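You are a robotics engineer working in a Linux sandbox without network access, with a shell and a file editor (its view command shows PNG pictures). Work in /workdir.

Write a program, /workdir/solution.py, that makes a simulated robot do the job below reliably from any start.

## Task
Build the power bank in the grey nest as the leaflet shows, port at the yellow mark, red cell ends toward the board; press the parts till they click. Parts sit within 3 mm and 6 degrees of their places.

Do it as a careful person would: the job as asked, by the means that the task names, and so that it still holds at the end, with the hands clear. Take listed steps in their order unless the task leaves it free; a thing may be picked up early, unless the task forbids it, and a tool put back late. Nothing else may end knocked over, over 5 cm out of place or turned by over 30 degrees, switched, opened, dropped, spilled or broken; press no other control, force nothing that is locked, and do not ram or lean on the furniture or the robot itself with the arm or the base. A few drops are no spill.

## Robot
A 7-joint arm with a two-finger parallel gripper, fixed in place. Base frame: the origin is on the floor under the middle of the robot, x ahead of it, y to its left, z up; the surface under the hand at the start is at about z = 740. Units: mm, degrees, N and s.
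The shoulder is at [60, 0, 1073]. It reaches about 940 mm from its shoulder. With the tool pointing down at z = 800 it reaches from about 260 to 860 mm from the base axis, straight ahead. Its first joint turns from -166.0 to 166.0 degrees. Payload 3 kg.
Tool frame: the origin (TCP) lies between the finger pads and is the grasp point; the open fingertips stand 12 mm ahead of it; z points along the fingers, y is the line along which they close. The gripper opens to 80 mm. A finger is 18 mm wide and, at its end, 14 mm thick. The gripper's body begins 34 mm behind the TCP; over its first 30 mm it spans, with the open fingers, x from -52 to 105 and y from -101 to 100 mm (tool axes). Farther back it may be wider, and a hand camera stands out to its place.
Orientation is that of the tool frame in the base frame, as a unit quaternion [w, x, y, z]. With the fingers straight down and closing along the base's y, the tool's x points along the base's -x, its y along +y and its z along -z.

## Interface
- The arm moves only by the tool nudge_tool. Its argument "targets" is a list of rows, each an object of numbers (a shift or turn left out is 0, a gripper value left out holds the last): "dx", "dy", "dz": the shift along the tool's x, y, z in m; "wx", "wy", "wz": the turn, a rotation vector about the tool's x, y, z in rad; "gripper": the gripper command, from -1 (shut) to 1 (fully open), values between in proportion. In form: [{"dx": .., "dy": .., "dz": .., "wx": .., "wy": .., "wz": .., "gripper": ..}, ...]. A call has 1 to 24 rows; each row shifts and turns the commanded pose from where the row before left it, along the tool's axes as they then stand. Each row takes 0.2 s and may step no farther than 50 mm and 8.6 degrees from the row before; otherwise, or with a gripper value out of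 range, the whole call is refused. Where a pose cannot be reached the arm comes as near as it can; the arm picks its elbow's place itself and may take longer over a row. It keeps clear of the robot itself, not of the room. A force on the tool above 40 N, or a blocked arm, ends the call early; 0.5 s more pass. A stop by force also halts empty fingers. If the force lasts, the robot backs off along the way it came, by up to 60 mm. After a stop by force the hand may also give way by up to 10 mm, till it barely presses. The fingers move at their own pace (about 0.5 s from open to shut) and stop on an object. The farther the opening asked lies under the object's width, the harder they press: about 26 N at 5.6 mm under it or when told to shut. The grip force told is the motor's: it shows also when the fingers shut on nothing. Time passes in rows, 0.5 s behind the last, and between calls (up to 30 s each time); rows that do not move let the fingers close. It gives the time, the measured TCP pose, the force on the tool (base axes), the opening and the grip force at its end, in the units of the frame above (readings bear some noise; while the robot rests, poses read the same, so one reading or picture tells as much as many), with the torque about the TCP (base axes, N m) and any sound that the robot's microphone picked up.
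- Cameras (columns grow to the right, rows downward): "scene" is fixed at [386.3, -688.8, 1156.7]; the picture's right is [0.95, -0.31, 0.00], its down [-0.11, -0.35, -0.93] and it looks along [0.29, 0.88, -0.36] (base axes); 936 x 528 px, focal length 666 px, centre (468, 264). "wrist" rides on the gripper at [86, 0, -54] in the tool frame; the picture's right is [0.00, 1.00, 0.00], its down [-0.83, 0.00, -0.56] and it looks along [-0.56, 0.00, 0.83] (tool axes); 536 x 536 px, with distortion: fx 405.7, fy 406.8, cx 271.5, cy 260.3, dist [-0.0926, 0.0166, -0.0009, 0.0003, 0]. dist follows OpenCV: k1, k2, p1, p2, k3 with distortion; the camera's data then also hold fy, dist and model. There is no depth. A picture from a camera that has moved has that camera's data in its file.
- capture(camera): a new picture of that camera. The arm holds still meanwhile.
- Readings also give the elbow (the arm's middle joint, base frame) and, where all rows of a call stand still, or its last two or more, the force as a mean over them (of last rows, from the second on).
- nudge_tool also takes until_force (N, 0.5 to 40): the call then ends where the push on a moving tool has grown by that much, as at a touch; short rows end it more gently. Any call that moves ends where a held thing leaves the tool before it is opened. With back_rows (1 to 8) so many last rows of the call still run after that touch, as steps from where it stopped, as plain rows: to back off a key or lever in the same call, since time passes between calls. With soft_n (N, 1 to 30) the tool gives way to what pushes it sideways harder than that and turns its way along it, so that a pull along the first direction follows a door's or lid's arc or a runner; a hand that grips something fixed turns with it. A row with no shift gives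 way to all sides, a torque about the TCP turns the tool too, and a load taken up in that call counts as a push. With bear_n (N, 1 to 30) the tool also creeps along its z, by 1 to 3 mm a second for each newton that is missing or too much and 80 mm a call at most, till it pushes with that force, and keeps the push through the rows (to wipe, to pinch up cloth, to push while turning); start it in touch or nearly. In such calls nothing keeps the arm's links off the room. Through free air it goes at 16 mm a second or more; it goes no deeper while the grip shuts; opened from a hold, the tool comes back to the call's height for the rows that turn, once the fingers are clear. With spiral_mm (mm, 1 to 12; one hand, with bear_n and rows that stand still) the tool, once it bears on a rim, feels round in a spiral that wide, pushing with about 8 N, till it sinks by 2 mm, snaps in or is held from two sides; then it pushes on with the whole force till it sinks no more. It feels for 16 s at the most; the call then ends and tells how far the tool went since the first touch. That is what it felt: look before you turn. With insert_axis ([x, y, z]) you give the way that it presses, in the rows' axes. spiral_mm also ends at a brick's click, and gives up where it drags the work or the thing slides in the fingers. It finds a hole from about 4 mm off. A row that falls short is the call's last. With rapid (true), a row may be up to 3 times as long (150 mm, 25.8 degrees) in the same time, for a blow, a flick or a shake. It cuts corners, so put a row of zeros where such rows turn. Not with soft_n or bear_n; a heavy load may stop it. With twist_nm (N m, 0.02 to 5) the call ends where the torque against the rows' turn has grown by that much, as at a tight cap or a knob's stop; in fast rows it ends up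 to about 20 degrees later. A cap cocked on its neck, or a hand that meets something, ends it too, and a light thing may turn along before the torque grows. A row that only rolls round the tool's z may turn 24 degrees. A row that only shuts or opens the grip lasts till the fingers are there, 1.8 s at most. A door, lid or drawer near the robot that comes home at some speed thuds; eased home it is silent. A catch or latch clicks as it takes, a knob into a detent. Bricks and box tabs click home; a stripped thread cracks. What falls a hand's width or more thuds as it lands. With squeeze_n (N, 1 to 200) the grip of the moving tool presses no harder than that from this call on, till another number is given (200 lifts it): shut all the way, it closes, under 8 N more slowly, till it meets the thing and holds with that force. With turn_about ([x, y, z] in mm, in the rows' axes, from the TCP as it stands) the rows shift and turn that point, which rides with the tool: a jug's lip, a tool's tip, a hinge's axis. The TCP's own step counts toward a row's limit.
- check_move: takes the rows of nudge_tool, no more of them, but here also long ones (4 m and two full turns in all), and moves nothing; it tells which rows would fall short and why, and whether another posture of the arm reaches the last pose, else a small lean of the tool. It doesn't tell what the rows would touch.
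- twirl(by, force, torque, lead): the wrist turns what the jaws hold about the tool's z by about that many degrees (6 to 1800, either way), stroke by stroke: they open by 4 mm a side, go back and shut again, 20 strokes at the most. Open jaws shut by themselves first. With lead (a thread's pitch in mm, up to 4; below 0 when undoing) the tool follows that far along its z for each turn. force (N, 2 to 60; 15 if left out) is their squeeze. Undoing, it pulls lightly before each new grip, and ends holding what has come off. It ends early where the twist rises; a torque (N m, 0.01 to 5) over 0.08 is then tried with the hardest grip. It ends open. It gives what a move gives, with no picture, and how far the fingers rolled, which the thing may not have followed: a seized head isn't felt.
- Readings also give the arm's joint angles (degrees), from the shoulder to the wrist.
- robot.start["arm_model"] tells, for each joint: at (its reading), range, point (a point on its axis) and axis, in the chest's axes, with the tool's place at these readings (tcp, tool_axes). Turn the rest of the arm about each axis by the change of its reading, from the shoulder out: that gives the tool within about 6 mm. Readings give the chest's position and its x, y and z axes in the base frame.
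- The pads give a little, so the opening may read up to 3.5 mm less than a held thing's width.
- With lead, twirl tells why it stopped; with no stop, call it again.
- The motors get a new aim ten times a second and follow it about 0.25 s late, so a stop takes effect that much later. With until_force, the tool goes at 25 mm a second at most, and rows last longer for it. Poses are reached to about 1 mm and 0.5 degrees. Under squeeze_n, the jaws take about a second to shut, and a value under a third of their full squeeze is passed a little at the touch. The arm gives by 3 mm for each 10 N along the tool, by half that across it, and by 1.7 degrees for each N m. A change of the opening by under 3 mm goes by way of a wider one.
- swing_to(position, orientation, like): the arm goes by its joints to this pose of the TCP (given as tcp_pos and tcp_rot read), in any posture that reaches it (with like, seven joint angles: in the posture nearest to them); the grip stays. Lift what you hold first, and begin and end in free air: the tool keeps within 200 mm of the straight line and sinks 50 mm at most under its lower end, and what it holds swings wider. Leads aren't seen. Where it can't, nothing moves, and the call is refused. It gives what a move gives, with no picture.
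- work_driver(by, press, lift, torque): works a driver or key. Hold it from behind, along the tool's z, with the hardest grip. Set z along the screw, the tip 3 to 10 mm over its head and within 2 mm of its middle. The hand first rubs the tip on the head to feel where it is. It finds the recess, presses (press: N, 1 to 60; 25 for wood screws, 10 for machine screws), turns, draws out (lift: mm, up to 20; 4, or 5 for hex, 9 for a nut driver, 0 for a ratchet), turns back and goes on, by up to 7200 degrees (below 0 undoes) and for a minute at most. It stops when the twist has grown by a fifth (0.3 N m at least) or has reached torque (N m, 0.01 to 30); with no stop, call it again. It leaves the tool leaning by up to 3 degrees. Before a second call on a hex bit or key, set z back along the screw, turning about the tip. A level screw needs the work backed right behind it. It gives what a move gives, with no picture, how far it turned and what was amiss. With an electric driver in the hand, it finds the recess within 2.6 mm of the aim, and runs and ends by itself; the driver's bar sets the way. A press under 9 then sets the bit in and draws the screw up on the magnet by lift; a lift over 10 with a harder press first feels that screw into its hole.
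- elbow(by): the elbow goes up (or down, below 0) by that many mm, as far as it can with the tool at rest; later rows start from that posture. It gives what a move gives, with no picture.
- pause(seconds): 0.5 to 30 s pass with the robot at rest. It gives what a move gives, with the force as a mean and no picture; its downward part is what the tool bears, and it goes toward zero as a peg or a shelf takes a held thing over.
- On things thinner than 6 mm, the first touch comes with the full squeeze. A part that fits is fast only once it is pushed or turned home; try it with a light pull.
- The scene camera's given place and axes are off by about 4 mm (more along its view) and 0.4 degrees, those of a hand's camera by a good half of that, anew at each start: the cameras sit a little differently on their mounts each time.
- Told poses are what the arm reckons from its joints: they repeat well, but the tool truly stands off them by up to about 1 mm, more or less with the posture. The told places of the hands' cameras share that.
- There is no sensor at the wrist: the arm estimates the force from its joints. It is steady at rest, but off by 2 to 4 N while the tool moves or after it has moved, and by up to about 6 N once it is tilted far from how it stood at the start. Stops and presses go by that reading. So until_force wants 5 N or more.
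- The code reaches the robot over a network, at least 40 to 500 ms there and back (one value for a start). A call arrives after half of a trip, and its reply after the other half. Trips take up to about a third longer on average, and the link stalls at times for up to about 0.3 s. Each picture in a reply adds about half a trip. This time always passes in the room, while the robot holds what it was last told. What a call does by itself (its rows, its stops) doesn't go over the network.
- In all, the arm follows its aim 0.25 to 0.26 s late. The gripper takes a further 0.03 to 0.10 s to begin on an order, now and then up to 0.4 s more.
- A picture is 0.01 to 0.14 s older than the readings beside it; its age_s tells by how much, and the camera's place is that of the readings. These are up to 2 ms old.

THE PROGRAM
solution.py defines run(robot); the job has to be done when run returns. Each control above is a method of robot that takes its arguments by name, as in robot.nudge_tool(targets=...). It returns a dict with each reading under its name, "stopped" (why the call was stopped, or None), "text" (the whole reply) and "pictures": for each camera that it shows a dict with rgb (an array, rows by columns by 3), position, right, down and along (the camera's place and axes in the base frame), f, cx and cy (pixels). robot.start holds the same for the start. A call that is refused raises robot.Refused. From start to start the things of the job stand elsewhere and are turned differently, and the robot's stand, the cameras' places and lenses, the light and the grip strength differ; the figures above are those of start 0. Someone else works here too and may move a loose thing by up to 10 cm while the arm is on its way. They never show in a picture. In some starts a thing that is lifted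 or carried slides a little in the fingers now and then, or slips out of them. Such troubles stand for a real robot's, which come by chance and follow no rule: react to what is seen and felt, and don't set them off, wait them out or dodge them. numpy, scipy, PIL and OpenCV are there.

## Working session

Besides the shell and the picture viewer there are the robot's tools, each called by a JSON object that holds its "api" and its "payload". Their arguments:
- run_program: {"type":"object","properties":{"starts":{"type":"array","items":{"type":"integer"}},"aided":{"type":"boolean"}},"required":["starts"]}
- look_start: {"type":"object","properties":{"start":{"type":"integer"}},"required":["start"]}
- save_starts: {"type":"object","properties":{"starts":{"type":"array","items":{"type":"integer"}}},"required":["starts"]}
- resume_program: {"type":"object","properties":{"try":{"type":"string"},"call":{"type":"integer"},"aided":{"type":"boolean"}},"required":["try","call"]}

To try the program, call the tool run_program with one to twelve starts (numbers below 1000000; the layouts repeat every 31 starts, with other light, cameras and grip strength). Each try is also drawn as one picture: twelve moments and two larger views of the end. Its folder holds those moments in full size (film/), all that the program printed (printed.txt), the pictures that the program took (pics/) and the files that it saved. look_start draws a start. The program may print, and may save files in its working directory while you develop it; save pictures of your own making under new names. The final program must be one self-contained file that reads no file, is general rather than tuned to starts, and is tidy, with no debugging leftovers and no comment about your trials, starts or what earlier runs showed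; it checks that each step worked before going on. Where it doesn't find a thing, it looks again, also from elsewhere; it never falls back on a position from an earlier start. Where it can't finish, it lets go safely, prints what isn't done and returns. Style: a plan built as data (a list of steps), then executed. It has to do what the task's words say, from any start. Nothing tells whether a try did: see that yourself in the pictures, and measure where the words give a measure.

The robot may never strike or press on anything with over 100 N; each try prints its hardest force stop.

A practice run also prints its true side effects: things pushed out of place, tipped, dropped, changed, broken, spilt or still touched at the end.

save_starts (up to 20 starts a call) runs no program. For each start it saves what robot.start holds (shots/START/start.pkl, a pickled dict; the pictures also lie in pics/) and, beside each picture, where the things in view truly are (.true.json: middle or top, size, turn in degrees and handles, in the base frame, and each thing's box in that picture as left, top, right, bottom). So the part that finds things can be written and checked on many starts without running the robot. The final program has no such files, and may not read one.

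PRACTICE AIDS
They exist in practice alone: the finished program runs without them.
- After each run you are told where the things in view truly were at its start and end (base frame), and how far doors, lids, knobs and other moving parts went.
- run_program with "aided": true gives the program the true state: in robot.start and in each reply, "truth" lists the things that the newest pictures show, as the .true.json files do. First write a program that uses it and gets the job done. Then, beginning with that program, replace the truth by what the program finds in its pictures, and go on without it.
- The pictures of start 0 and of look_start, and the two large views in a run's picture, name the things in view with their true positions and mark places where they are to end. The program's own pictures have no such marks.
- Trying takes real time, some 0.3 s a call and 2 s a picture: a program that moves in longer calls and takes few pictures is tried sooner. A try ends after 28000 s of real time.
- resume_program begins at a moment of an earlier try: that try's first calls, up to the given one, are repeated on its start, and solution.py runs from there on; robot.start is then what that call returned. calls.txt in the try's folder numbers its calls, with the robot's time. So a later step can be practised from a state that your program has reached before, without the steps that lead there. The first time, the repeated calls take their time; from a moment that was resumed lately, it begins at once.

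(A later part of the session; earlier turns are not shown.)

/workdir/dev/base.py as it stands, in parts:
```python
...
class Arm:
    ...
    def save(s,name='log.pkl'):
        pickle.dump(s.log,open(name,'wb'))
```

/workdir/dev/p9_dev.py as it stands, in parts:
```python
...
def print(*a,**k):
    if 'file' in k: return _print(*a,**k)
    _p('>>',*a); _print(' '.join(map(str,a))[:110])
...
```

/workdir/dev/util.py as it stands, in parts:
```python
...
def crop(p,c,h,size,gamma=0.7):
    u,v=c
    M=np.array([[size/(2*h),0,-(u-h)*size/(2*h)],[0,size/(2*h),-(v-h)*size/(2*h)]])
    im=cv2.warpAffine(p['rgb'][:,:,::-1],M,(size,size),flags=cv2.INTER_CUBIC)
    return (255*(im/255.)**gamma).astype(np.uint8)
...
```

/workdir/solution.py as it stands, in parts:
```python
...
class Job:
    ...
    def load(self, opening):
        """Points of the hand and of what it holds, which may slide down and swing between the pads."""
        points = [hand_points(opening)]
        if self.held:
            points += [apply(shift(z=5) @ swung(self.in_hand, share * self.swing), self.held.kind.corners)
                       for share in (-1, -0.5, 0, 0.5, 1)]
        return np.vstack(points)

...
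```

```bash
cd /workdir/dev && cat > inside.py <<'EOF'
import sys, glob, json, numpy as np, cv2
from PIL import Image, ImageDraw
nests = eval(sys.argv[2])
tiles = []
for d in sorted(glob.glob(f'/workdir/runs/{sys.argv[1]}_start*')):
    s = int(d.split('start')[-1]); c = np.array([*nests[s], 749.6])
    revs = []
    for j in sorted(glob.glob(d + '/pics/*_wrist.json')):
        m = json.load(open(j)); p = np.array(m['position']); a = np.array(m['along'])
        t = (c - p) @ a
        if np.linalg.norm(p + t * a - c) < 6 and abs(t - 190) < 6:
            revs.append(j)
    print(s, len(revs), open(d + '/printed.txt').read().count('no click'))
    for j in (revs[-3], revs[-1]):
        im = Image.open(j.replace('.json', '.png')).convert('RGB').crop((110, 150, 430, 370))
        im = Image.fromarray(np.clip(np.array(im) * 1.5, 0, 255).astype(np.uint8))
        ImageDraw.Draw(im).text((3, 3), str(s), fill='yellow'); tiles.append(im)
W = 4
M = Image.new('RGB', (320 * W, 220 * ((len(tiles) + W - 1) // W)))
for i, t in enumerate(tiles): M.paste(t, (320 * (i % W), 220 * (i // W)))
M.save('inside.png')
EOF
python3 inside.py 044 "{100:(680,190),101:(680,140),102:(680,-160),103:(730,190),104:(680,190),105:(680,140),106:(680,-60),107:(680,140),108:(680,140),109:(680,140),110:(680,140),111:(730,90)}"; cmp /workdir/solution.py /workdir/runs/044_start111/solution.py && echo same
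```

```text
100 7 0
101 7 0
102 7 0
103 7 0
104 7 0
105 7 0
106 7 0
107 7 0
108 7 0
109 7 0
110 7 0
111 7 0
same
```

View /workdir/dev/inside.png

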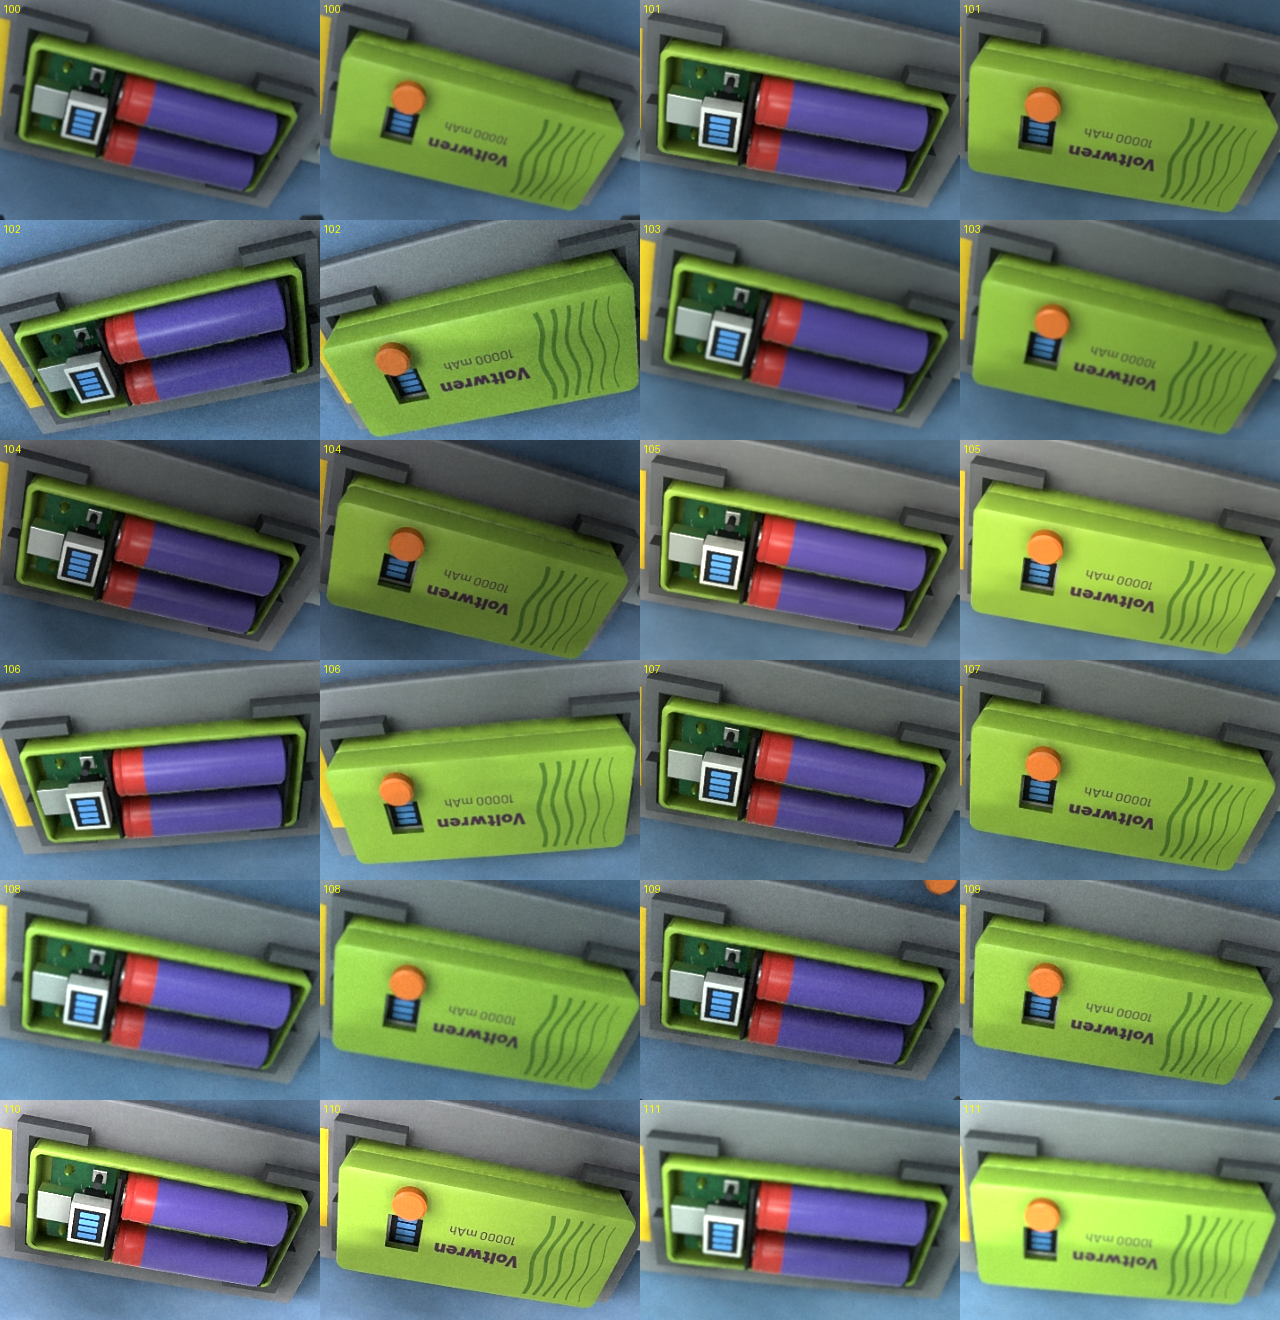

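{"api": "run_program", "payload": {"starts": [112,113,114,115,116,117,118,119,120,121], "aided": false}}

```text
start 112: the program ran to its end; ended at 571 s after 322 calls; force stops 0; side effects: none; picture: runs/045_start112/film.png
truly, at the start (base frame, mm): lower shell middle [594.0, 331.0, 749.0], turned 6.0 degrees; circuit board middle [560.0, 118.0, 746.0], turned 111.0 degrees; battery cell middle [704.0, 434.0, 750.0], turned -54.0 degrees; battery cell middle [818.0, 377.0, 750.0], turned -23.0 degrees; display module middle [585.0, 170.0, 747.0], turned -39.0 degrees; upper shell middle [788.0, -42.0, 749.0], turned 98.0 degrees; push button middle [489.0, -9.0, 747.0], turned -98.0 degrees
truly, at the end (base frame, mm): lower shell middle [730.0, 239.0, 759.0], turned -90.0 degrees; display module middle [729.0, 207.0, 766.0], turned -90.0 degrees; upper shell middle [730.0, 239.0, 769.0], turned -90.0 degrees; push button middle [713.0, 208.0, 776.0], turned -38.0 degrees; small parts holder middle [690.0, -60.0, 744.0], turned -90.0 degrees; cell rest middle [805.0, 460.0, 743.0], turned -90.0 degrees; power bank leaflet middle [1022.0, 190.0, 873.0], turned -89.0 degrees
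The power bank is built.

start 113: the program ran to its end; ended at 485 s after 269 calls; force stops 0; side effects: none; picture: runs/045_start113/film.png
truly, at the start (base frame, mm): lower shell middle [530.0, 73.0, 749.0], turned 4.0 degrees; circuit board middle [577.0, -21.0, 746.0], turned 68.0 degrees; battery cell middle [685.0, 406.0, 750.0], turned 17.0 degrees; battery cell middle [878.0, 258.0, 751.0], turned 100.0 degrees; display module middle [588.0, -82.0, 747.0], turned -128.0 degrees; upper shell middle [667.0, -124.0, 749.0], turned -104.0 degrees; push button middle [812.0, 38.0, 747.0], turned -98.0 degrees
truly, at the end (base frame, mm): lower shell middle [680.0, 40.0, 759.0], turned -90.0 degrees; display module middle [680.0, 7.0, 766.0], turned -90.0 degrees; upper shell middle [680.0, 40.0, 769.0], turned -90.0 degrees; push button middle [664.0, 8.0, 776.0], turned -55.0 degrees; cell rest middle [741.0, 220.0, 743.0], turned -79.0 degrees; small parts holder middle [640.0, -260.0, 744.0], turned -90.0 degrees; power bank leaflet middle [965.0, -39.0, 873.0], turned -85.0 degrees
display module: the display is no longer where it was
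The power bank is built.

start 114: the program ran to its end; ended at 593 s after 278 calls; force stops 0; side effects: none; picture: runs/045_start114/film.png
truly, at the start (base frame, mm): lower shell middle [489.0, 211.0, 749.0], turned -157.0 degrees; circuit board middle [605.0, -25.0, 746.0], turned 128.0 degrees; battery cell middle [760.0, 427.0, 750.0], turned -101.0 degrees; battery cell middle [832.0, 389.0, 750.0], turned 155.0 degrees; display module middle [558.0, 56.0, 747.0], turned -86.0 degrees; upper shell middle [765.0, -60.0, 749.0], turned 28.0 degrees; push button middle [810.0, -252.0, 747.0], turned -64.0 degrees
truly, at the end (base frame, mm): lower shell middle [730.0, 90.0, 759.0], turned -90.0 degrees; display module middle [730.0, 57.0, 766.0], turned -90.0 degrees; upper shell middle [731.0, 90.0, 769.0], turned -90.0 degrees; push button middle [714.0, 58.0, 776.0], turned -5.0 degrees; cell rest middle [805.0, 310.0, 743.0], turned -90.0 degrees; small parts holder middle [690.0, -210.0, 744.0], turned -90.0 degrees; power bank leaflet middle [1012.0, 87.0, 873.0], turned -91.0 degrees
circuit board: stopped in row 11: the held thing left the tool; the commanded pose is now the measured one
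The power bank is built.

start 115: the program ran to its end; ended at 494 s after 270 calls; force stops 0; side effects: none; picture: runs/045_start115/film.png
truly, at the start (base frame, mm): lower shell middle [550.0, 310.0, 749.0], turned 30.0 degrees; circuit board middle [537.0, 177.0, 746.0], turned -74.0 degrees; battery cell middle [755.0, 367.0, 750.0], turned -169.0 degrees; battery cell middle [638.0, 519.0, 750.0], turned -153.0 degrees; display module middle [763.0, 122.0, 747.0], turned 161.0 degrees; upper shell middle [869.0, -64.0, 749.0], turned 125.0 degrees; push button middle [603.0, 44.0, 747.0], turned 105.0 degrees; small parts holder middle [640.0, -60.0, 744.0], turned -90.0 degrees
truly, at the end (base frame, mm): lower shell middle [681.0, 240.0, 759.0], turned -90.0 degrees; display module middle [681.0, 207.0, 766.0], turned -90.0 degrees; upper shell middle [681.0, 239.0, 770.0], turned -90.0 degrees; push button middle [665.0, 208.0, 777.0], turned 165.0 degrees; small parts holder middle [640.0, -60.0, 744.0], turned -90.0 degrees; power bank leaflet middle [928.0, 240.0, 873.0], turned -95.0 degrees; cell rest middle [755.0, 460.0, 743.0], turned -90.0 degrees
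second cell: stopped in row 6: the held thing left the tool; the commanded pose is now the measured one
The power bank is built.

start 116: the program ran to its end; ended at 463 s after 260 calls; force stops 0; side effects: none; picture: runs/045_start116/film.png
truly, at the start (base frame, mm): lower shell middle [519.0, 292.0, 749.0], turned 104.0 degrees; circuit board middle [560.0, -55.0, 746.0], turned -1.0 degrees; battery cell middle [747.0, 341.0, 750.0], turned -21.0 degrees; battery cell middle [879.0, 242.0, 750.0], turned -74.0 degrees; display module middle [726.0, 74.0, 747.0], turned -129.0 degrees; upper shell middle [585.0, 127.0, 749.0], turned 118.0 degrees; push button middle [662.0, 67.0, 747.0], turned 16.0 degrees
truly, at the end (base frame, mm): lower shell middle [730.0, 190.0, 759.0], turned -90.0 degrees; display module middle [730.0, 157.0, 766.0], turned -91.0 degrees; upper shell middle [730.0, 190.0, 769.0], turned -90.0 degrees; push button middle [714.0, 158.0, 776.0], turned 79.0 degrees; small parts holder middle [690.0, -110.0, 744.0], turned -90.0 degrees; cell rest middle [805.0, 410.0, 743.0], turned -90.0 degrees; power bank leaflet middle [1020.0, 146.0, 873.0], turned -90.0 degrees
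The power bank is built.

start 117: the program ran to its end; ended at 557 s after 286 calls; force stops 0; side effects: none; picture: runs/045_start117/film.png
truly, at the start (base frame, mm): lower shell middle [519.0, 149.0, 749.0], turned 6.0 degrees; circuit board middle [724.0, -48.0, 746.0], turned 168.0 degrees; battery cell middle [693.0, 304.0, 750.0], turned 110.0 degrees; battery cell middle [859.0, 273.0, 750.0], turned 92.0 degrees; display module middle [761.0, -170.0, 747.0], turned 97.0 degrees; upper shell middle [533.0, -171.0, 749.0], turned -39.0 degrees; push button middle [581.0, 57.0, 747.0], turned 83.0 degrees; small parts holder middle [690.0, -160.0, 744.0], turned -90.0 degrees
truly, at the end (base frame, mm): lower shell middle [731.0, 139.0, 759.0], turned -90.0 degrees; display module middle [731.0, 107.0, 766.0], turned 90.0 degrees; upper shell middle [731.0, 140.0, 769.0], turned -90.0 degrees; push button middle [714.0, 108.0, 776.0], turned 129.0 degrees; small parts holder middle [690.0, -160.0, 744.0], turned -90.0 degrees; cell rest middle [805.0, 360.0, 743.0], turned -90.0 degrees; power bank leaflet middle [997.0, 119.0, 873.0], turned -94.0 degrees
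first cell: the cell is no longer where it was
first cell: stopped in row 10: the held thing left the tool; the commanded pose is now the measured one
The power bank is built.

start 118: the program ran to its end; ended at 627 s after 311 calls; force stops 0; side effects: none; picture: runs/045_start118/film.png
truly, at the start (base frame, mm): lower shell middle [570.0, 211.0, 749.0], turned -26.0 degrees; circuit board middle [541.0, 19.0, 746.0], turned -30.0 degrees; battery cell middle [676.0, 262.0, 750.0], turned 64.0 degrees; battery cell middle [856.0, 343.0, 750.0], turned -144.0 degrees; display module middle [725.0, -361.0, 747.0], turned -93.0 degrees; upper shell middle [777.0, -58.0, 749.0], turned -89.0 degrees; push button middle [644.0, -136.0, 747.0], turned 61.0 degrees; cell rest middle [755.0, 260.0, 743.0], turned -90.0 degrees
truly, at the end (base frame, mm): lower shell middle [681.0, 39.0, 759.0], turned -90.0 degrees; display module middle [681.0, 7.0, 766.0], turned -90.0 degrees; upper shell middle [681.0, 39.0, 769.0], turned -90.0 degrees; push button middle [664.0, 8.0, 776.0], turned 122.0 degrees; cell rest middle [755.0, 260.0, 743.0], turned -90.0 degrees; power bank leaflet middle [926.0, -14.0, 873.0], turned -90.0 degrees; small parts holder middle [640.0, -260.0, 744.0], turned -90.0 degrees
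first cell: stopped in row 13: the held thing left the tool; the commanded pose is now the measured one
upper shell: the upper shell had to be slid out of a tight spot
The power bank is built.

start 119: the program ran to its end; ended at 543 s after 289 calls; force stops 0; side effects: none; picture: runs/045_start119/film.png
truly, at the start (base frame, mm): lower shell middle [535.0, 180.0, 749.0], turned -34.0 degrees; circuit board middle [677.0, -79.0, 746.0], turned -46.0 degrees; battery cell middle [587.0, 341.0, 751.0], turned -103.0 degrees; battery cell middle [787.0, 167.0, 750.0], turned 99.0 degrees; display module middle [798.0, 87.0, 747.0], turned -74.0 degrees; upper shell middle [814.0, -189.0, 749.0], turned -89.0 degrees; push button middle [576.0, -34.0, 747.0], turned -137.0 degrees
truly, at the end (base frame, mm): lower shell middle [681.0, 89.0, 759.0], turned -90.0 degrees; display module middle [681.0, 57.0, 766.0], turned -90.0 degrees; upper shell middle [681.0, 89.0, 769.0], turned -90.0 degrees; push button middle [664.0, 58.0, 776.0], turned -51.0 degrees; cell rest middle [738.0, 300.0, 743.0], turned -86.0 degrees; small parts holder middle [640.0, -210.0, 744.0], turned -90.0 degrees; power bank leaflet middle [930.0, 117.0, 873.0], turned -90.0 degrees
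lower shell into the nest: the lower shell is no longer where it was
The power bank is built.

start 120: the program ran to its end; ended at 574 s after 276 calls; force stops 0; side effects: none; picture: runs/045_start120/film.png
truly, at the start (base frame, mm): lower shell middle [609.0, 322.0, 749.0], turned -127.0 degrees; circuit board middle [663.0, -12.0, 746.0], turned -92.0 degrees; battery cell middle [812.0, 265.0, 754.0], turned -63.0 degrees; battery cell middle [822.0, 365.0, 750.0], turned 176.0 degrees; display module middle [602.0, -125.0, 747.0], turned 167.0 degrees; upper shell middle [596.0, 108.0, 749.0], turned 74.0 degrees; push button middle [846.0, -61.0, 747.0], turned -153.0 degrees; small parts holder middle [690.0, -160.0, 744.0], turned -90.0 degrees
truly, at the end (base frame, mm): lower shell middle [730.0, 139.0, 759.0], turned -90.0 degrees; display module middle [731.0, 107.0, 766.0], turned -90.0 degrees; upper shell middle [731.0, 139.0, 769.0], turned -90.0 degrees; push button middle [714.0, 108.0, 776.0], turned -108.0 degrees; cell rest middle [831.0, 276.0, 743.0], turned -63.0 degrees; small parts holder middle [690.0, -160.0, 744.0], turned -90.0 degrees; power bank leaflet middle [1021.0, 77.0, 873.0], turned -92.0 degrees
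The power bank is built.

start 121: the program ran to its end; ended at 499 s after 271 calls; force stops 0; side effects: none; picture: runs/045_start121/film.png
truly, at the start (base frame, mm): lower shell middle [592.0, 322.0, 749.0], turned -141.0 degrees; circuit board middle [769.0, -8.0, 746.0], turned 25.0 degrees; battery cell middle [712.0, 307.0, 750.0], turned -58.0 degrees; battery cell middle [804.0, 199.0, 750.0], turned 97.0 degrees; display module middle [549.0, 54.0, 747.0], turned -44.0 degrees; upper shell middle [789.0, -193.0, 749.0], turned -17.0 degrees; push button middle [588.0, -45.0, 747.0], turned -113.0 degrees
truly, at the end (base frame, mm): lower shell middle [680.0, 140.0, 759.0], turned -90.0 degrees; display module middle [679.0, 107.0, 766.0], turned -90.0 degrees; upper shell middle [680.0, 140.0, 769.0], turned -90.0 degrees; push button middle [663.0, 108.0, 776.0], turned -53.0 degrees; small parts holder middle [640.0, -160.0, 744.0], turned -90.0 degrees; cell rest middle [755.0, 360.0, 743.0], turned -90.0 degrees; power bank leaflet middle [966.0, 132.0, 873.0], turned -85.0 degrees
first cell: the cell is no longer where it was
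The power bank is built.
```

{"api": "run_program", "payload": {"starts": [122,123,124,125,126,127,128,129,130], "aided": false}}

```text
start 122: the program ran to its end; ended at 501 s after 293 calls; force stops 0; side effects: none; picture: runs/046_start122/film.png
truly, at the start (base frame, mm): lower shell middle [514.0, 298.0, 749.0], turned -32.0 degrees; circuit board middle [655.0, 89.0, 746.0], turned -167.0 degrees; battery cell middle [739.0, 332.0, 750.0], turned 118.0 degrees; battery cell middle [829.0, 326.0, 750.0], turned 33.0 degrees; display module middle [816.0, 103.0, 747.0], turned 29.0 degrees; upper shell middle [836.0, -81.0, 749.0], turned 30.0 degrees; push button middle [641.0, 170.0, 747.0], turned -91.0 degrees
truly, at the end (base frame, mm): lower shell middle [731.0, 190.0, 759.0], turned -90.0 degrees; display module middle [731.0, 158.0, 766.0], turned 90.0 degrees; upper shell middle [731.0, 190.0, 769.0], turned -90.0 degrees; push button middle [714.0, 158.0, 776.0], turned -9.0 degrees; small parts holder middle [690.0, -110.0, 744.0], turned -90.0 degrees; cell rest middle [805.0, 410.0, 743.0], turned -90.0 degrees; power bank leaflet middle [1014.0, 216.0, 873.0], turned -90.0 degrees
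first cell: the cell is no longer where it was
The power bank is built.

start 123: the program ran to its end; ended at 458 s after 256 calls; force stops 0; side effects: none; picture: runs/046_start123/film.png
truly, at the start (base frame, mm): lower shell middle [516.0, 197.0, 749.0], turned -9.0 degrees; circuit board middle [674.0, 31.0, 746.0], turned -99.0 degrees; battery cell middle [661.0, 503.0, 750.0], turned -17.0 degrees; battery cell middle [854.0, 308.0, 751.0], turned -104.0 degrees; display module middle [885.0, -46.0, 747.0], turned -166.0 degrees; upper shell middle [479.0, 11.0, 749.0], turned 145.0 degrees; push button middle [762.0, 158.0, 747.0], turned -92.0 degrees; small parts holder middle [640.0, -110.0, 744.0], turned -90.0 degrees
truly, at the end (base frame, mm): lower shell middle [680.0, 189.0, 759.0], turned -90.0 degrees; display module middle [680.0, 157.0, 766.0], turned -89.0 degrees; upper shell middle [680.0, 189.0, 769.0], turned -90.0 degrees; push button middle [664.0, 158.0, 776.0], turned -52.0 degrees; small parts holder middle [640.0, -110.0, 744.0], turned -90.0 degrees; cell rest middle [767.0, 371.0, 743.0], turned -71.0 degrees; power bank leaflet middle [971.0, 206.0, 873.0], turned -90.0 degrees
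The power bank is built.

start 124: the program ran to its end; ended at 633 s after 290 calls; force stops 0; side effects: none; picture: runs/046_start124/film.png
truly, at the start (base frame, mm): lower shell middle [603.0, 339.0, 749.0], turned -137.0 degrees; circuit board middle [605.0, -47.0, 746.0], turned -137.0 degrees; battery cell middle [840.0, 288.0, 750.0], turned -11.0 degrees; battery cell middle [711.0, 444.0, 750.0], turned -80.0 degrees; display module middle [587.0, 126.0, 747.0], turned -2.0 degrees; upper shell middle [781.0, -25.0, 749.0], turned 136.0 degrees; push button middle [664.0, -243.0, 747.0], turned 67.0 degrees; small parts holder middle [640.0, -160.0, 744.0], turned -90.0 degrees
truly, at the end (base frame, mm): lower shell middle [681.0, 139.0, 759.0], turned -90.0 degrees; display module middle [681.0, 107.0, 766.0], turned 90.0 degrees; upper shell middle [681.0, 139.0, 769.0], turned -90.0 degrees; push button middle [664.0, 108.0, 776.0], turned 142.0 degrees; small parts holder middle [640.0, -160.0, 744.0], turned -90.0 degrees; cell rest middle [755.0, 360.0, 743.0], turned -90.0 degrees; power bank leaflet middle [980.0, 38.0, 873.0], turned -90.0 degrees
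lower shell into the nest: the lower shell is no longer where it was
The power bank is built.

start 125: the program ran to its end; ended at 447 s after 254 calls; force stops 0; side effects: none; picture: runs/046_start125/film.png
truly, at the start (base frame, mm): lower shell middle [512.0, 296.0, 749.0], turned -59.0 degrees; circuit board middle [578.0, 23.0, 746.0], turned -138.0 degrees; battery cell middle [763.0, 316.0, 750.0], turned 67.0 degrees; battery cell middle [800.0, 186.0, 750.0], turned 106.0 degrees; display module middle [755.0, 50.0, 747.0], turned -131.0 degrees; upper shell middle [734.0, -115.0, 749.0], turned -112.0 degrees; push button middle [795.0, 63.0, 747.0], turned 34.0 degrees
truly, at the end (base frame, mm): lower shell middle [680.0, 189.0, 759.0], turned -90.0 degrees; display module middle [680.0, 157.0, 766.0], turned -90.0 degrees; upper shell middle [680.0, 189.0, 769.0], turned -90.0 degrees; push button middle [664.0, 158.0, 776.0], turned 78.0 degrees; small parts holder middle [640.0, -110.0, 744.0], turned -90.0 degrees; cell rest middle [755.0, 410.0, 743.0], turned -90.0 degrees; power bank leaflet middle [967.0, 164.0, 873.0], turned -86.0 degrees
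The power bank is built.

start 126: the program ran to its end; ended at 517 s after 292 calls; force stops 0; side effects: none; picture: runs/046_start126/film.png
truly, at the start (base frame, mm): lower shell middle [542.0, 151.0, 749.0], turned 167.0 degrees; circuit board middle [575.0, -55.0, 746.0], turned -39.0 degrees; battery cell middle [711.0, 224.0, 752.0], turned -132.0 degrees; battery cell middle [823.0, 371.0, 750.0], turned 165.0 degrees; display module middle [765.0, -7.0, 747.0], turned -143.0 degrees; upper shell middle [700.0, -138.0, 749.0], turned -168.0 degrees; push button middle [532.0, -187.0, 747.0], turned 28.0 degrees; small parts holder middle [640.0, -260.0, 744.0], turned -90.0 degrees
truly, at the end (base frame, mm): lower shell middle [680.0, 40.0, 759.0], turned -90.0 degrees; display module middle [680.0, 7.0, 766.0], turned -90.0 degrees; upper shell middle [681.0, 40.0, 769.0], turned -90.0 degrees; push button middle [664.0, 8.0, 776.0], turned 55.0 degrees; cell rest middle [745.0, 272.0, 743.0], turned -118.0 degrees; small parts holder middle [640.0, -260.0, 744.0], turned -90.0 degrees; power bank leaflet middle [942.0, 105.0, 873.0], turned -86.0 degrees
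lower shell into the nest: stopped in row 6: the held thing left the tool; the commanded pose is now the measured one
The power bank is built.

start 127: the program ran to its end; ended at 431 s after 247 calls; force stops 0; side effects: none; picture: runs/046_start127/film.png
truly, at the start (base frame, mm): lower shell middle [574.0, 408.0, 749.0], turned -136.0 degrees; circuit board middle [570.0, 86.0, 746.0], turned -96.0 degrees; battery cell middle [710.0, 319.0, 750.0], turned 160.0 degrees; battery cell middle [783.0, 204.0, 750.0], turned -90.0 degrees; display module middle [572.0, -118.0, 747.0], turned -27.0 degrees; upper shell middle [764.0, -8.0, 749.0], turned 93.0 degrees; push button middle [552.0, 193.0, 747.0], turned -155.0 degrees
truly, at the end (base frame, mm): lower shell middle [681.0, 190.0, 759.0], turned -90.0 degrees; display module middle [681.0, 157.0, 766.0], turned 90.0 degrees; upper shell middle [681.0, 190.0, 769.0], turned -90.0 degrees; push button middle [664.0, 158.0, 776.0], turned -126.0 degrees; small parts holder middle [640.0, -110.0, 744.0], turned -90.0 degrees; cell rest middle [755.0, 410.0, 743.0], turned -90.0 degrees; power bank leaflet middle [958.0, 251.0, 873.0], turned -82.0 degrees
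The power bank is built.

start 128: the program ran to its end; ended at 500 s after 276 calls; force stops 0; side effects: none; picture: runs/046_start128/film.png
truly, at the start (base frame, mm): lower shell middle [659.0, 407.0, 749.0], turned -92.0 degrees; circuit board middle [559.0, -76.0, 746.0], turned 170.0 degrees; battery cell middle [767.0, 378.0, 754.0], turned -61.0 degrees; battery cell middle [863.0, 283.0, 750.0], turned -130.0 degrees; display module middle [557.0, 164.0, 747.0], turned -86.0 degrees; upper shell middle [514.0, 55.0, 749.0], turned -110.0 degrees; push button middle [653.0, 72.0, 747.0], turned -73.0 degrees
truly, at the end (base frame, mm): lower shell middle [730.0, 189.0, 759.0], turned -90.0 degrees; display module middle [730.0, 157.0, 766.0], turned -90.0 degrees; upper shell middle [730.0, 189.0, 769.0], turned -90.0 degrees; push button middle [714.0, 158.0, 776.0], turned -28.0 degrees; cell rest middle [786.0, 389.0, 743.0], turned -61.0 degrees; small parts holder middle [690.0, -110.0, 744.0], turned -90.0 degrees; power bank leaflet middle [1021.0, 178.0, 873.0], turned -93.0 degrees
The power bank is built.

start 129: the program ran to its end; ended at 477 s after 258 calls; force stops 0; side effects: none; picture: runs/046_start129/film.png
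truly, at the start (base frame, mm): lower shell middle [546.0, 201.0, 749.0], turned 62.0 degrees; circuit board middle [667.0, -45.0, 746.0], turned 100.0 degrees; battery cell middle [802.0, 180.0, 750.0], turned -23.0 degrees; battery cell middle [692.0, 334.0, 751.0], turned 130.0 degrees; display module middle [746.0, 34.0, 747.0], turned -164.0 degrees; upper shell middle [806.0, -39.0, 749.0], turned 173.0 degrees; push button middle [617.0, -23.0, 747.0], turned -118.0 degrees; cell rest middle [685.0, 416.0, 743.0], turned -81.0 degrees
truly, at the end (base frame, mm): lower shell middle [680.0, 139.0, 759.0], turned -90.0 degrees; display module middle [680.0, 107.0, 766.0], turned -90.0 degrees; upper shell middle [680.0, 139.0, 769.0], turned -90.0 degrees; push button middle [664.0, 108.0, 776.0], turned -73.0 degrees; small parts holder middle [640.0, -160.0, 744.0], turned -90.0 degrees; cell rest middle [685.0, 416.0, 743.0], turned -81.0 degrees; power bank leaflet middle [967.0, 224.0, 873.0], turned -92.0 degrees
The power bank is built.

start 130: the program ran to its end; ended at 460 s after 261 calls; force stops 0; side effects: none; picture: runs/046_start130/film.png
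truly, at the start (base frame, mm): lower shell middle [460.0, 191.0, 749.0], turned 145.0 degrees; circuit board middle [722.0, -71.0, 746.0], turned 157.0 degrees; battery cell middle [636.0, 419.0, 750.0], turned -41.0 degrees; battery cell middle [853.0, 240.0, 750.0], turned -123.0 degrees; display module middle [569.0, 23.0, 747.0], turned -58.0 degrees; upper shell middle [778.0, 74.0, 749.0], turned 72.0 degrees; push button middle [563.0, -32.0, 747.0], turned 0.0 degrees; cell rest middle [736.0, 293.0, 743.0], turned -73.0 degrees
truly, at the end (base frame, mm): lower shell middle [680.0, 139.0, 759.0], turned -90.0 degrees; display module middle [680.0, 107.0, 766.0], turned -91.0 degrees; upper shell middle [680.0, 139.0, 770.0], turned -90.0 degrees; push button middle [664.0, 107.0, 777.0], turned 84.0 degrees; cell rest middle [736.0, 293.0, 743.0], turned -73.0 degrees; small parts holder middle [640.0, -160.0, 744.0], turned -90.0 degrees; power bank leaflet middle [978.0, 116.0, 873.0], turned -89.0 degrees
The power bank is built.
```

```bash
cd /workdir/dev && python3 inside.py 045 "{112:(730,240),113:(680,40),114:(730,90),115:(680,240),116:(730,190),117:(730,140),118:(680,40),119:(680,90),120:(730,140),121:(680,140)}" && cp inside.png in45.png && python3 inside.py 046 "{122:(730,190),123:(680,190),124:(680,140),125:(680,190),126:(680,40),127:(680,190),128:(730,190),129:(680,140),130:(680,140)}" && cp inside.png in46.png
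cd /workdir/runs; echo "tries with slips:"; grep -l "left the tool\|has left the hand" 04[456]_*/printed.txt | wc -l; echo "slip lines:"; grep -h "left the tool\|has left the hand" 04[456]_*/printed.txt | wc -l; grep -l "left the tool\|has left the hand" 04[456]_*/printed.txt; echo "not where it was:"; grep -l "no longer" 04[456]_*/printed.txt | wc -l; grep -c "no click" 04[456]_*/printed.txt | grep -v ":0"
cmp /workdir/solution.py 046_start130/solution.py && echo same file; grep -n "#" /workdir/solution.py | cut -c1-150
```

```text
112 7 0
113 7 0
114 7 0
115 7 0
116 7 0
117 7 0
118 7 0
119 7 0
120 7 0
121 7 0
122 7 0
123 7 0
124 7 0
125 7 0
126 7 0
127 7 0
128 7 0
129 7 0
130 7 0
tries with slips:
12
slip lines:
17
044_start100/printed.txt
044_start102/printed.txt
044_start103/printed.txt
044_start104/printed.txt
044_start106/printed.txt
044_start108/printed.txt
044_start109/printed.txt
045_start114/printed.txt
045_start115/printed.txt
045_start117/printed.txt
045_start118/printed.txt
046_start126/printed.txt
not where it was:
10
same file
16:# ---------------------------------------------------------------- poses (4 x 4, mm and degrees)
75:# ---------------------------------------------------------------- shapes made of convex bodies
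177:# ---------------------------------------------------------------- what the things look like
178:# Each has z = 0 at its foot (the cell at its axis) and x toward its port end or red end.
255:    patch: tuple                    # range of the area that shows its colour, in square mm
257:    solids: list                    # what the fingers must keep off
259:    gap: float                      # how far above its seat it is already guided
260:    tumble: float                   # how far it may be tilted after a fall
262:    rests: tuple = (LEVEL,)         # how it can lie on the table, the handiest first
263:    round_about: int = -1           # number of the axis about which it is round
312:# ---------------------------------------------------------------- the plan
325:    proud: float = 0.0      # how high the part stands before it is pressed
326:    aim: float = -2.0       # the height toward which the hand lowers it
348:# ---------------------------------------------------------------- the hand (tool frame)
353:RELEASE = 3.2   # how much wider than a part the fingers must at least be able to open
354:FINGER_END = box(-5, 5, 3, 12, TIP - 1, TIP + 8)     # the space just ahead of a fingertip
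380:# ---------------------------------------------------------------- pictures
713:    agrees: float = 0.0     # share of its edges seen when it was found
797:# ---------------------------------------------------------------- the arm
909:# ---------------------------------------------------------------- what is known of the table
929:        self.home = self.nest = None    # the nest as first measured, and as the arm finds it now
930:        self.base = None                # the frame of the lower shell in the nest
932:        self.loose = []                 # parts
933:        self.fitted = {}                # the seat of each step that is done
934:        self.snags = []                 # where the fingertips have met something unseen
1026:# ---------------------------------------------------------------- choosing poses for the hand
1035:    tool: np.ndarray    # in the part's frame
1036:    opening: float      # on the way in
1217:# ---------------------------------------------------------------- the job
1232:        self.as_gripped = self.in_hand = None   # the held part's pose in the tool, at first and now
1233:        self.seen_gripped = 0.0                 # share of its edges seen at first
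1234:        self.swing = 0.0                        # by how much it may have swung unseen
1235:        self.trail = []     # places where the part in work has last been
1237:    # ---- getting about
1281:    # ---- finding things
1366:    # ---- handling parts
```

View /workdir/dev/in45.png

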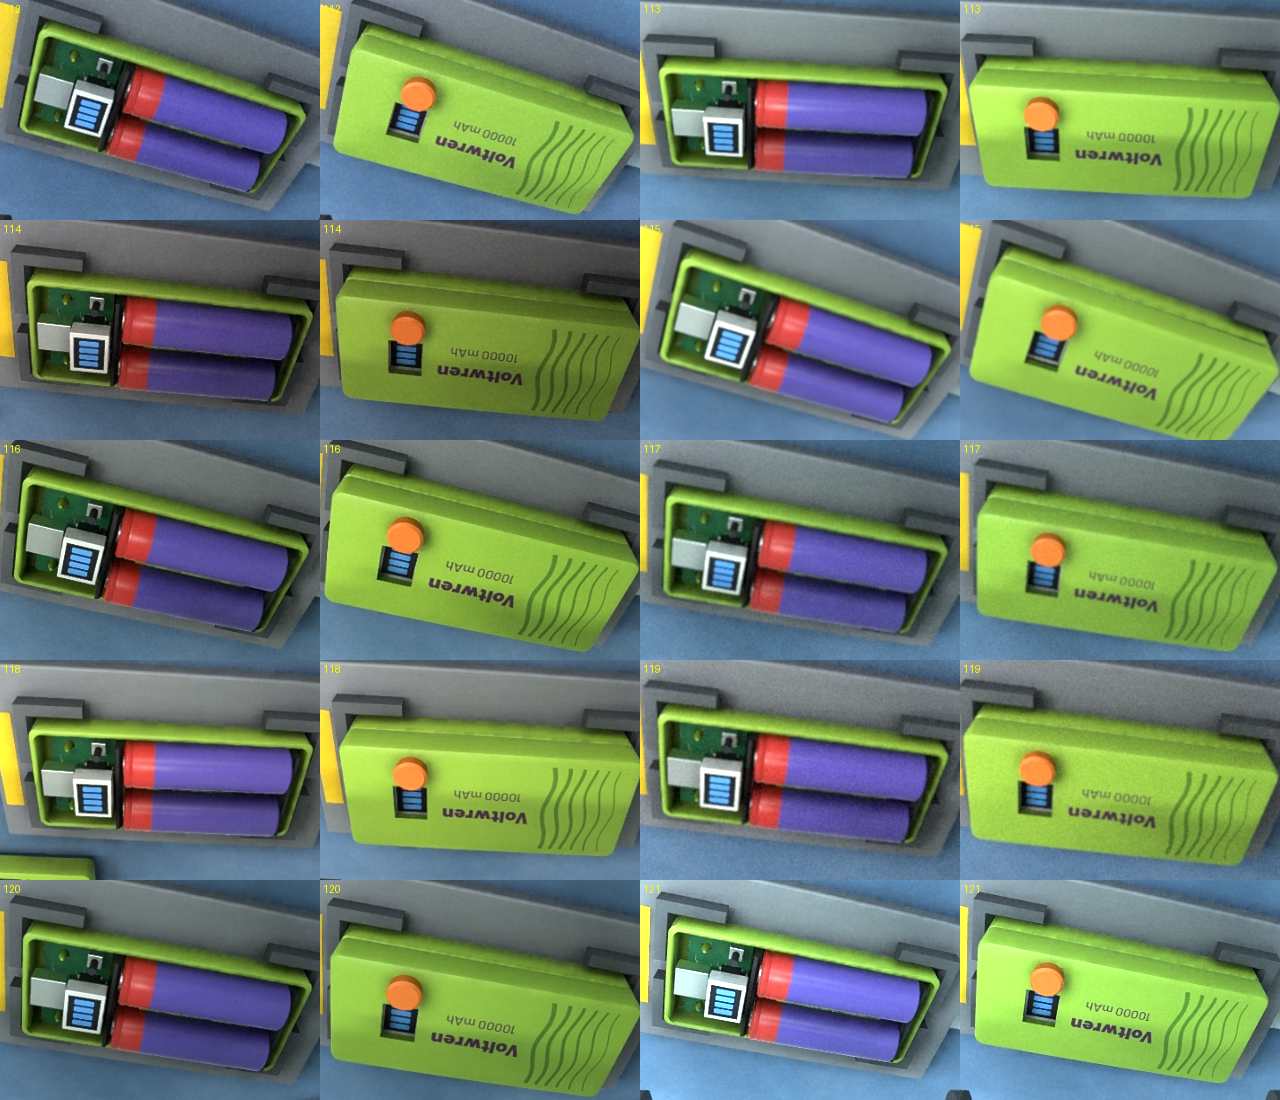

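View /workdir/dev/in46.png

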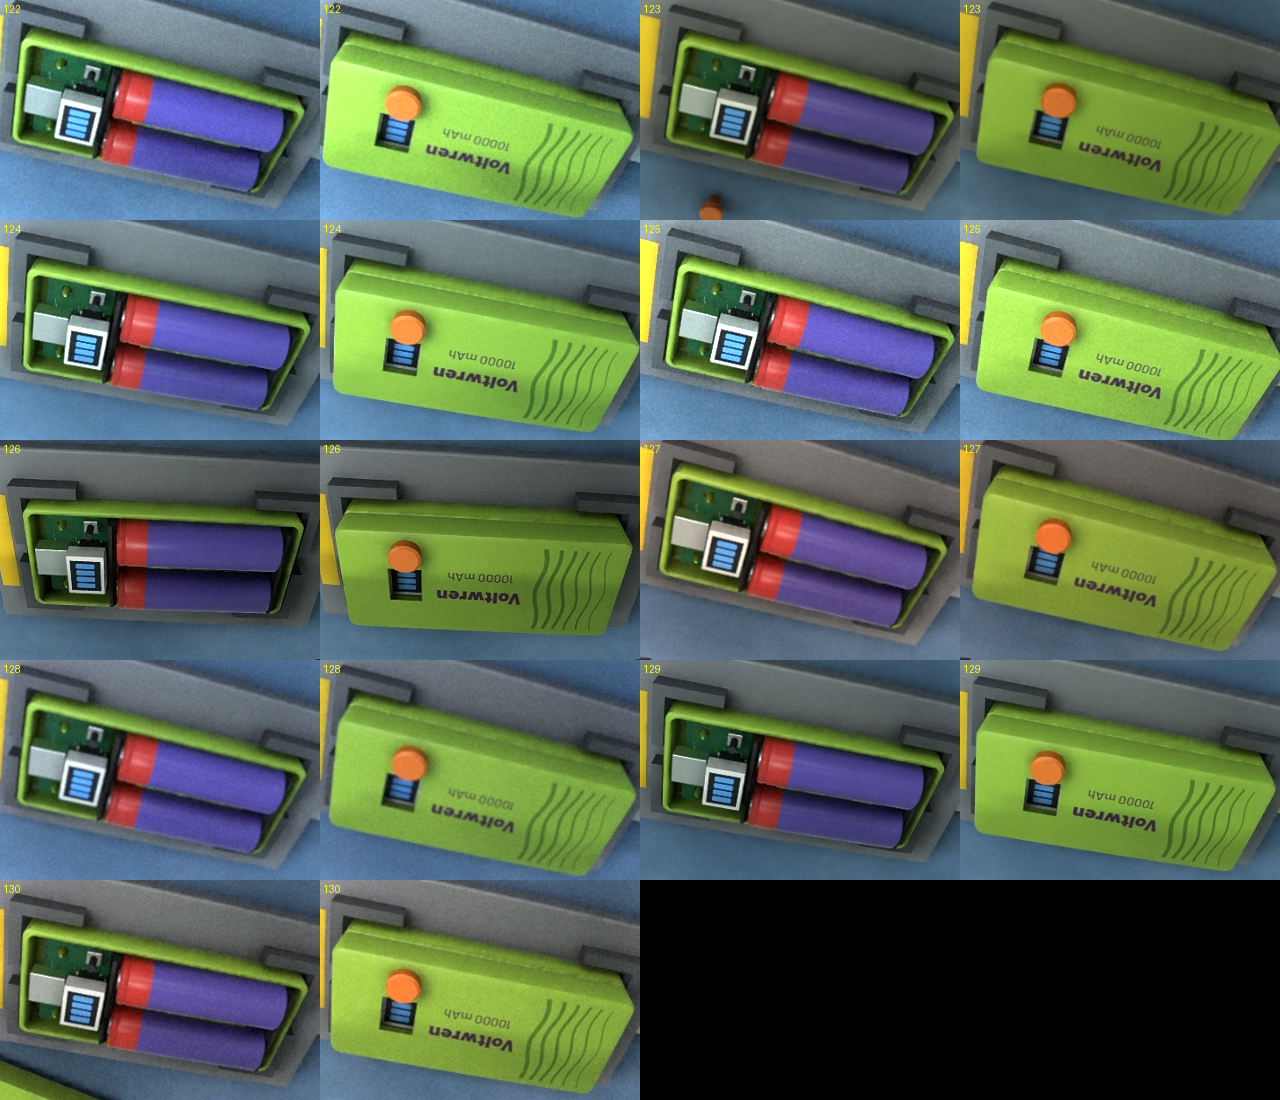

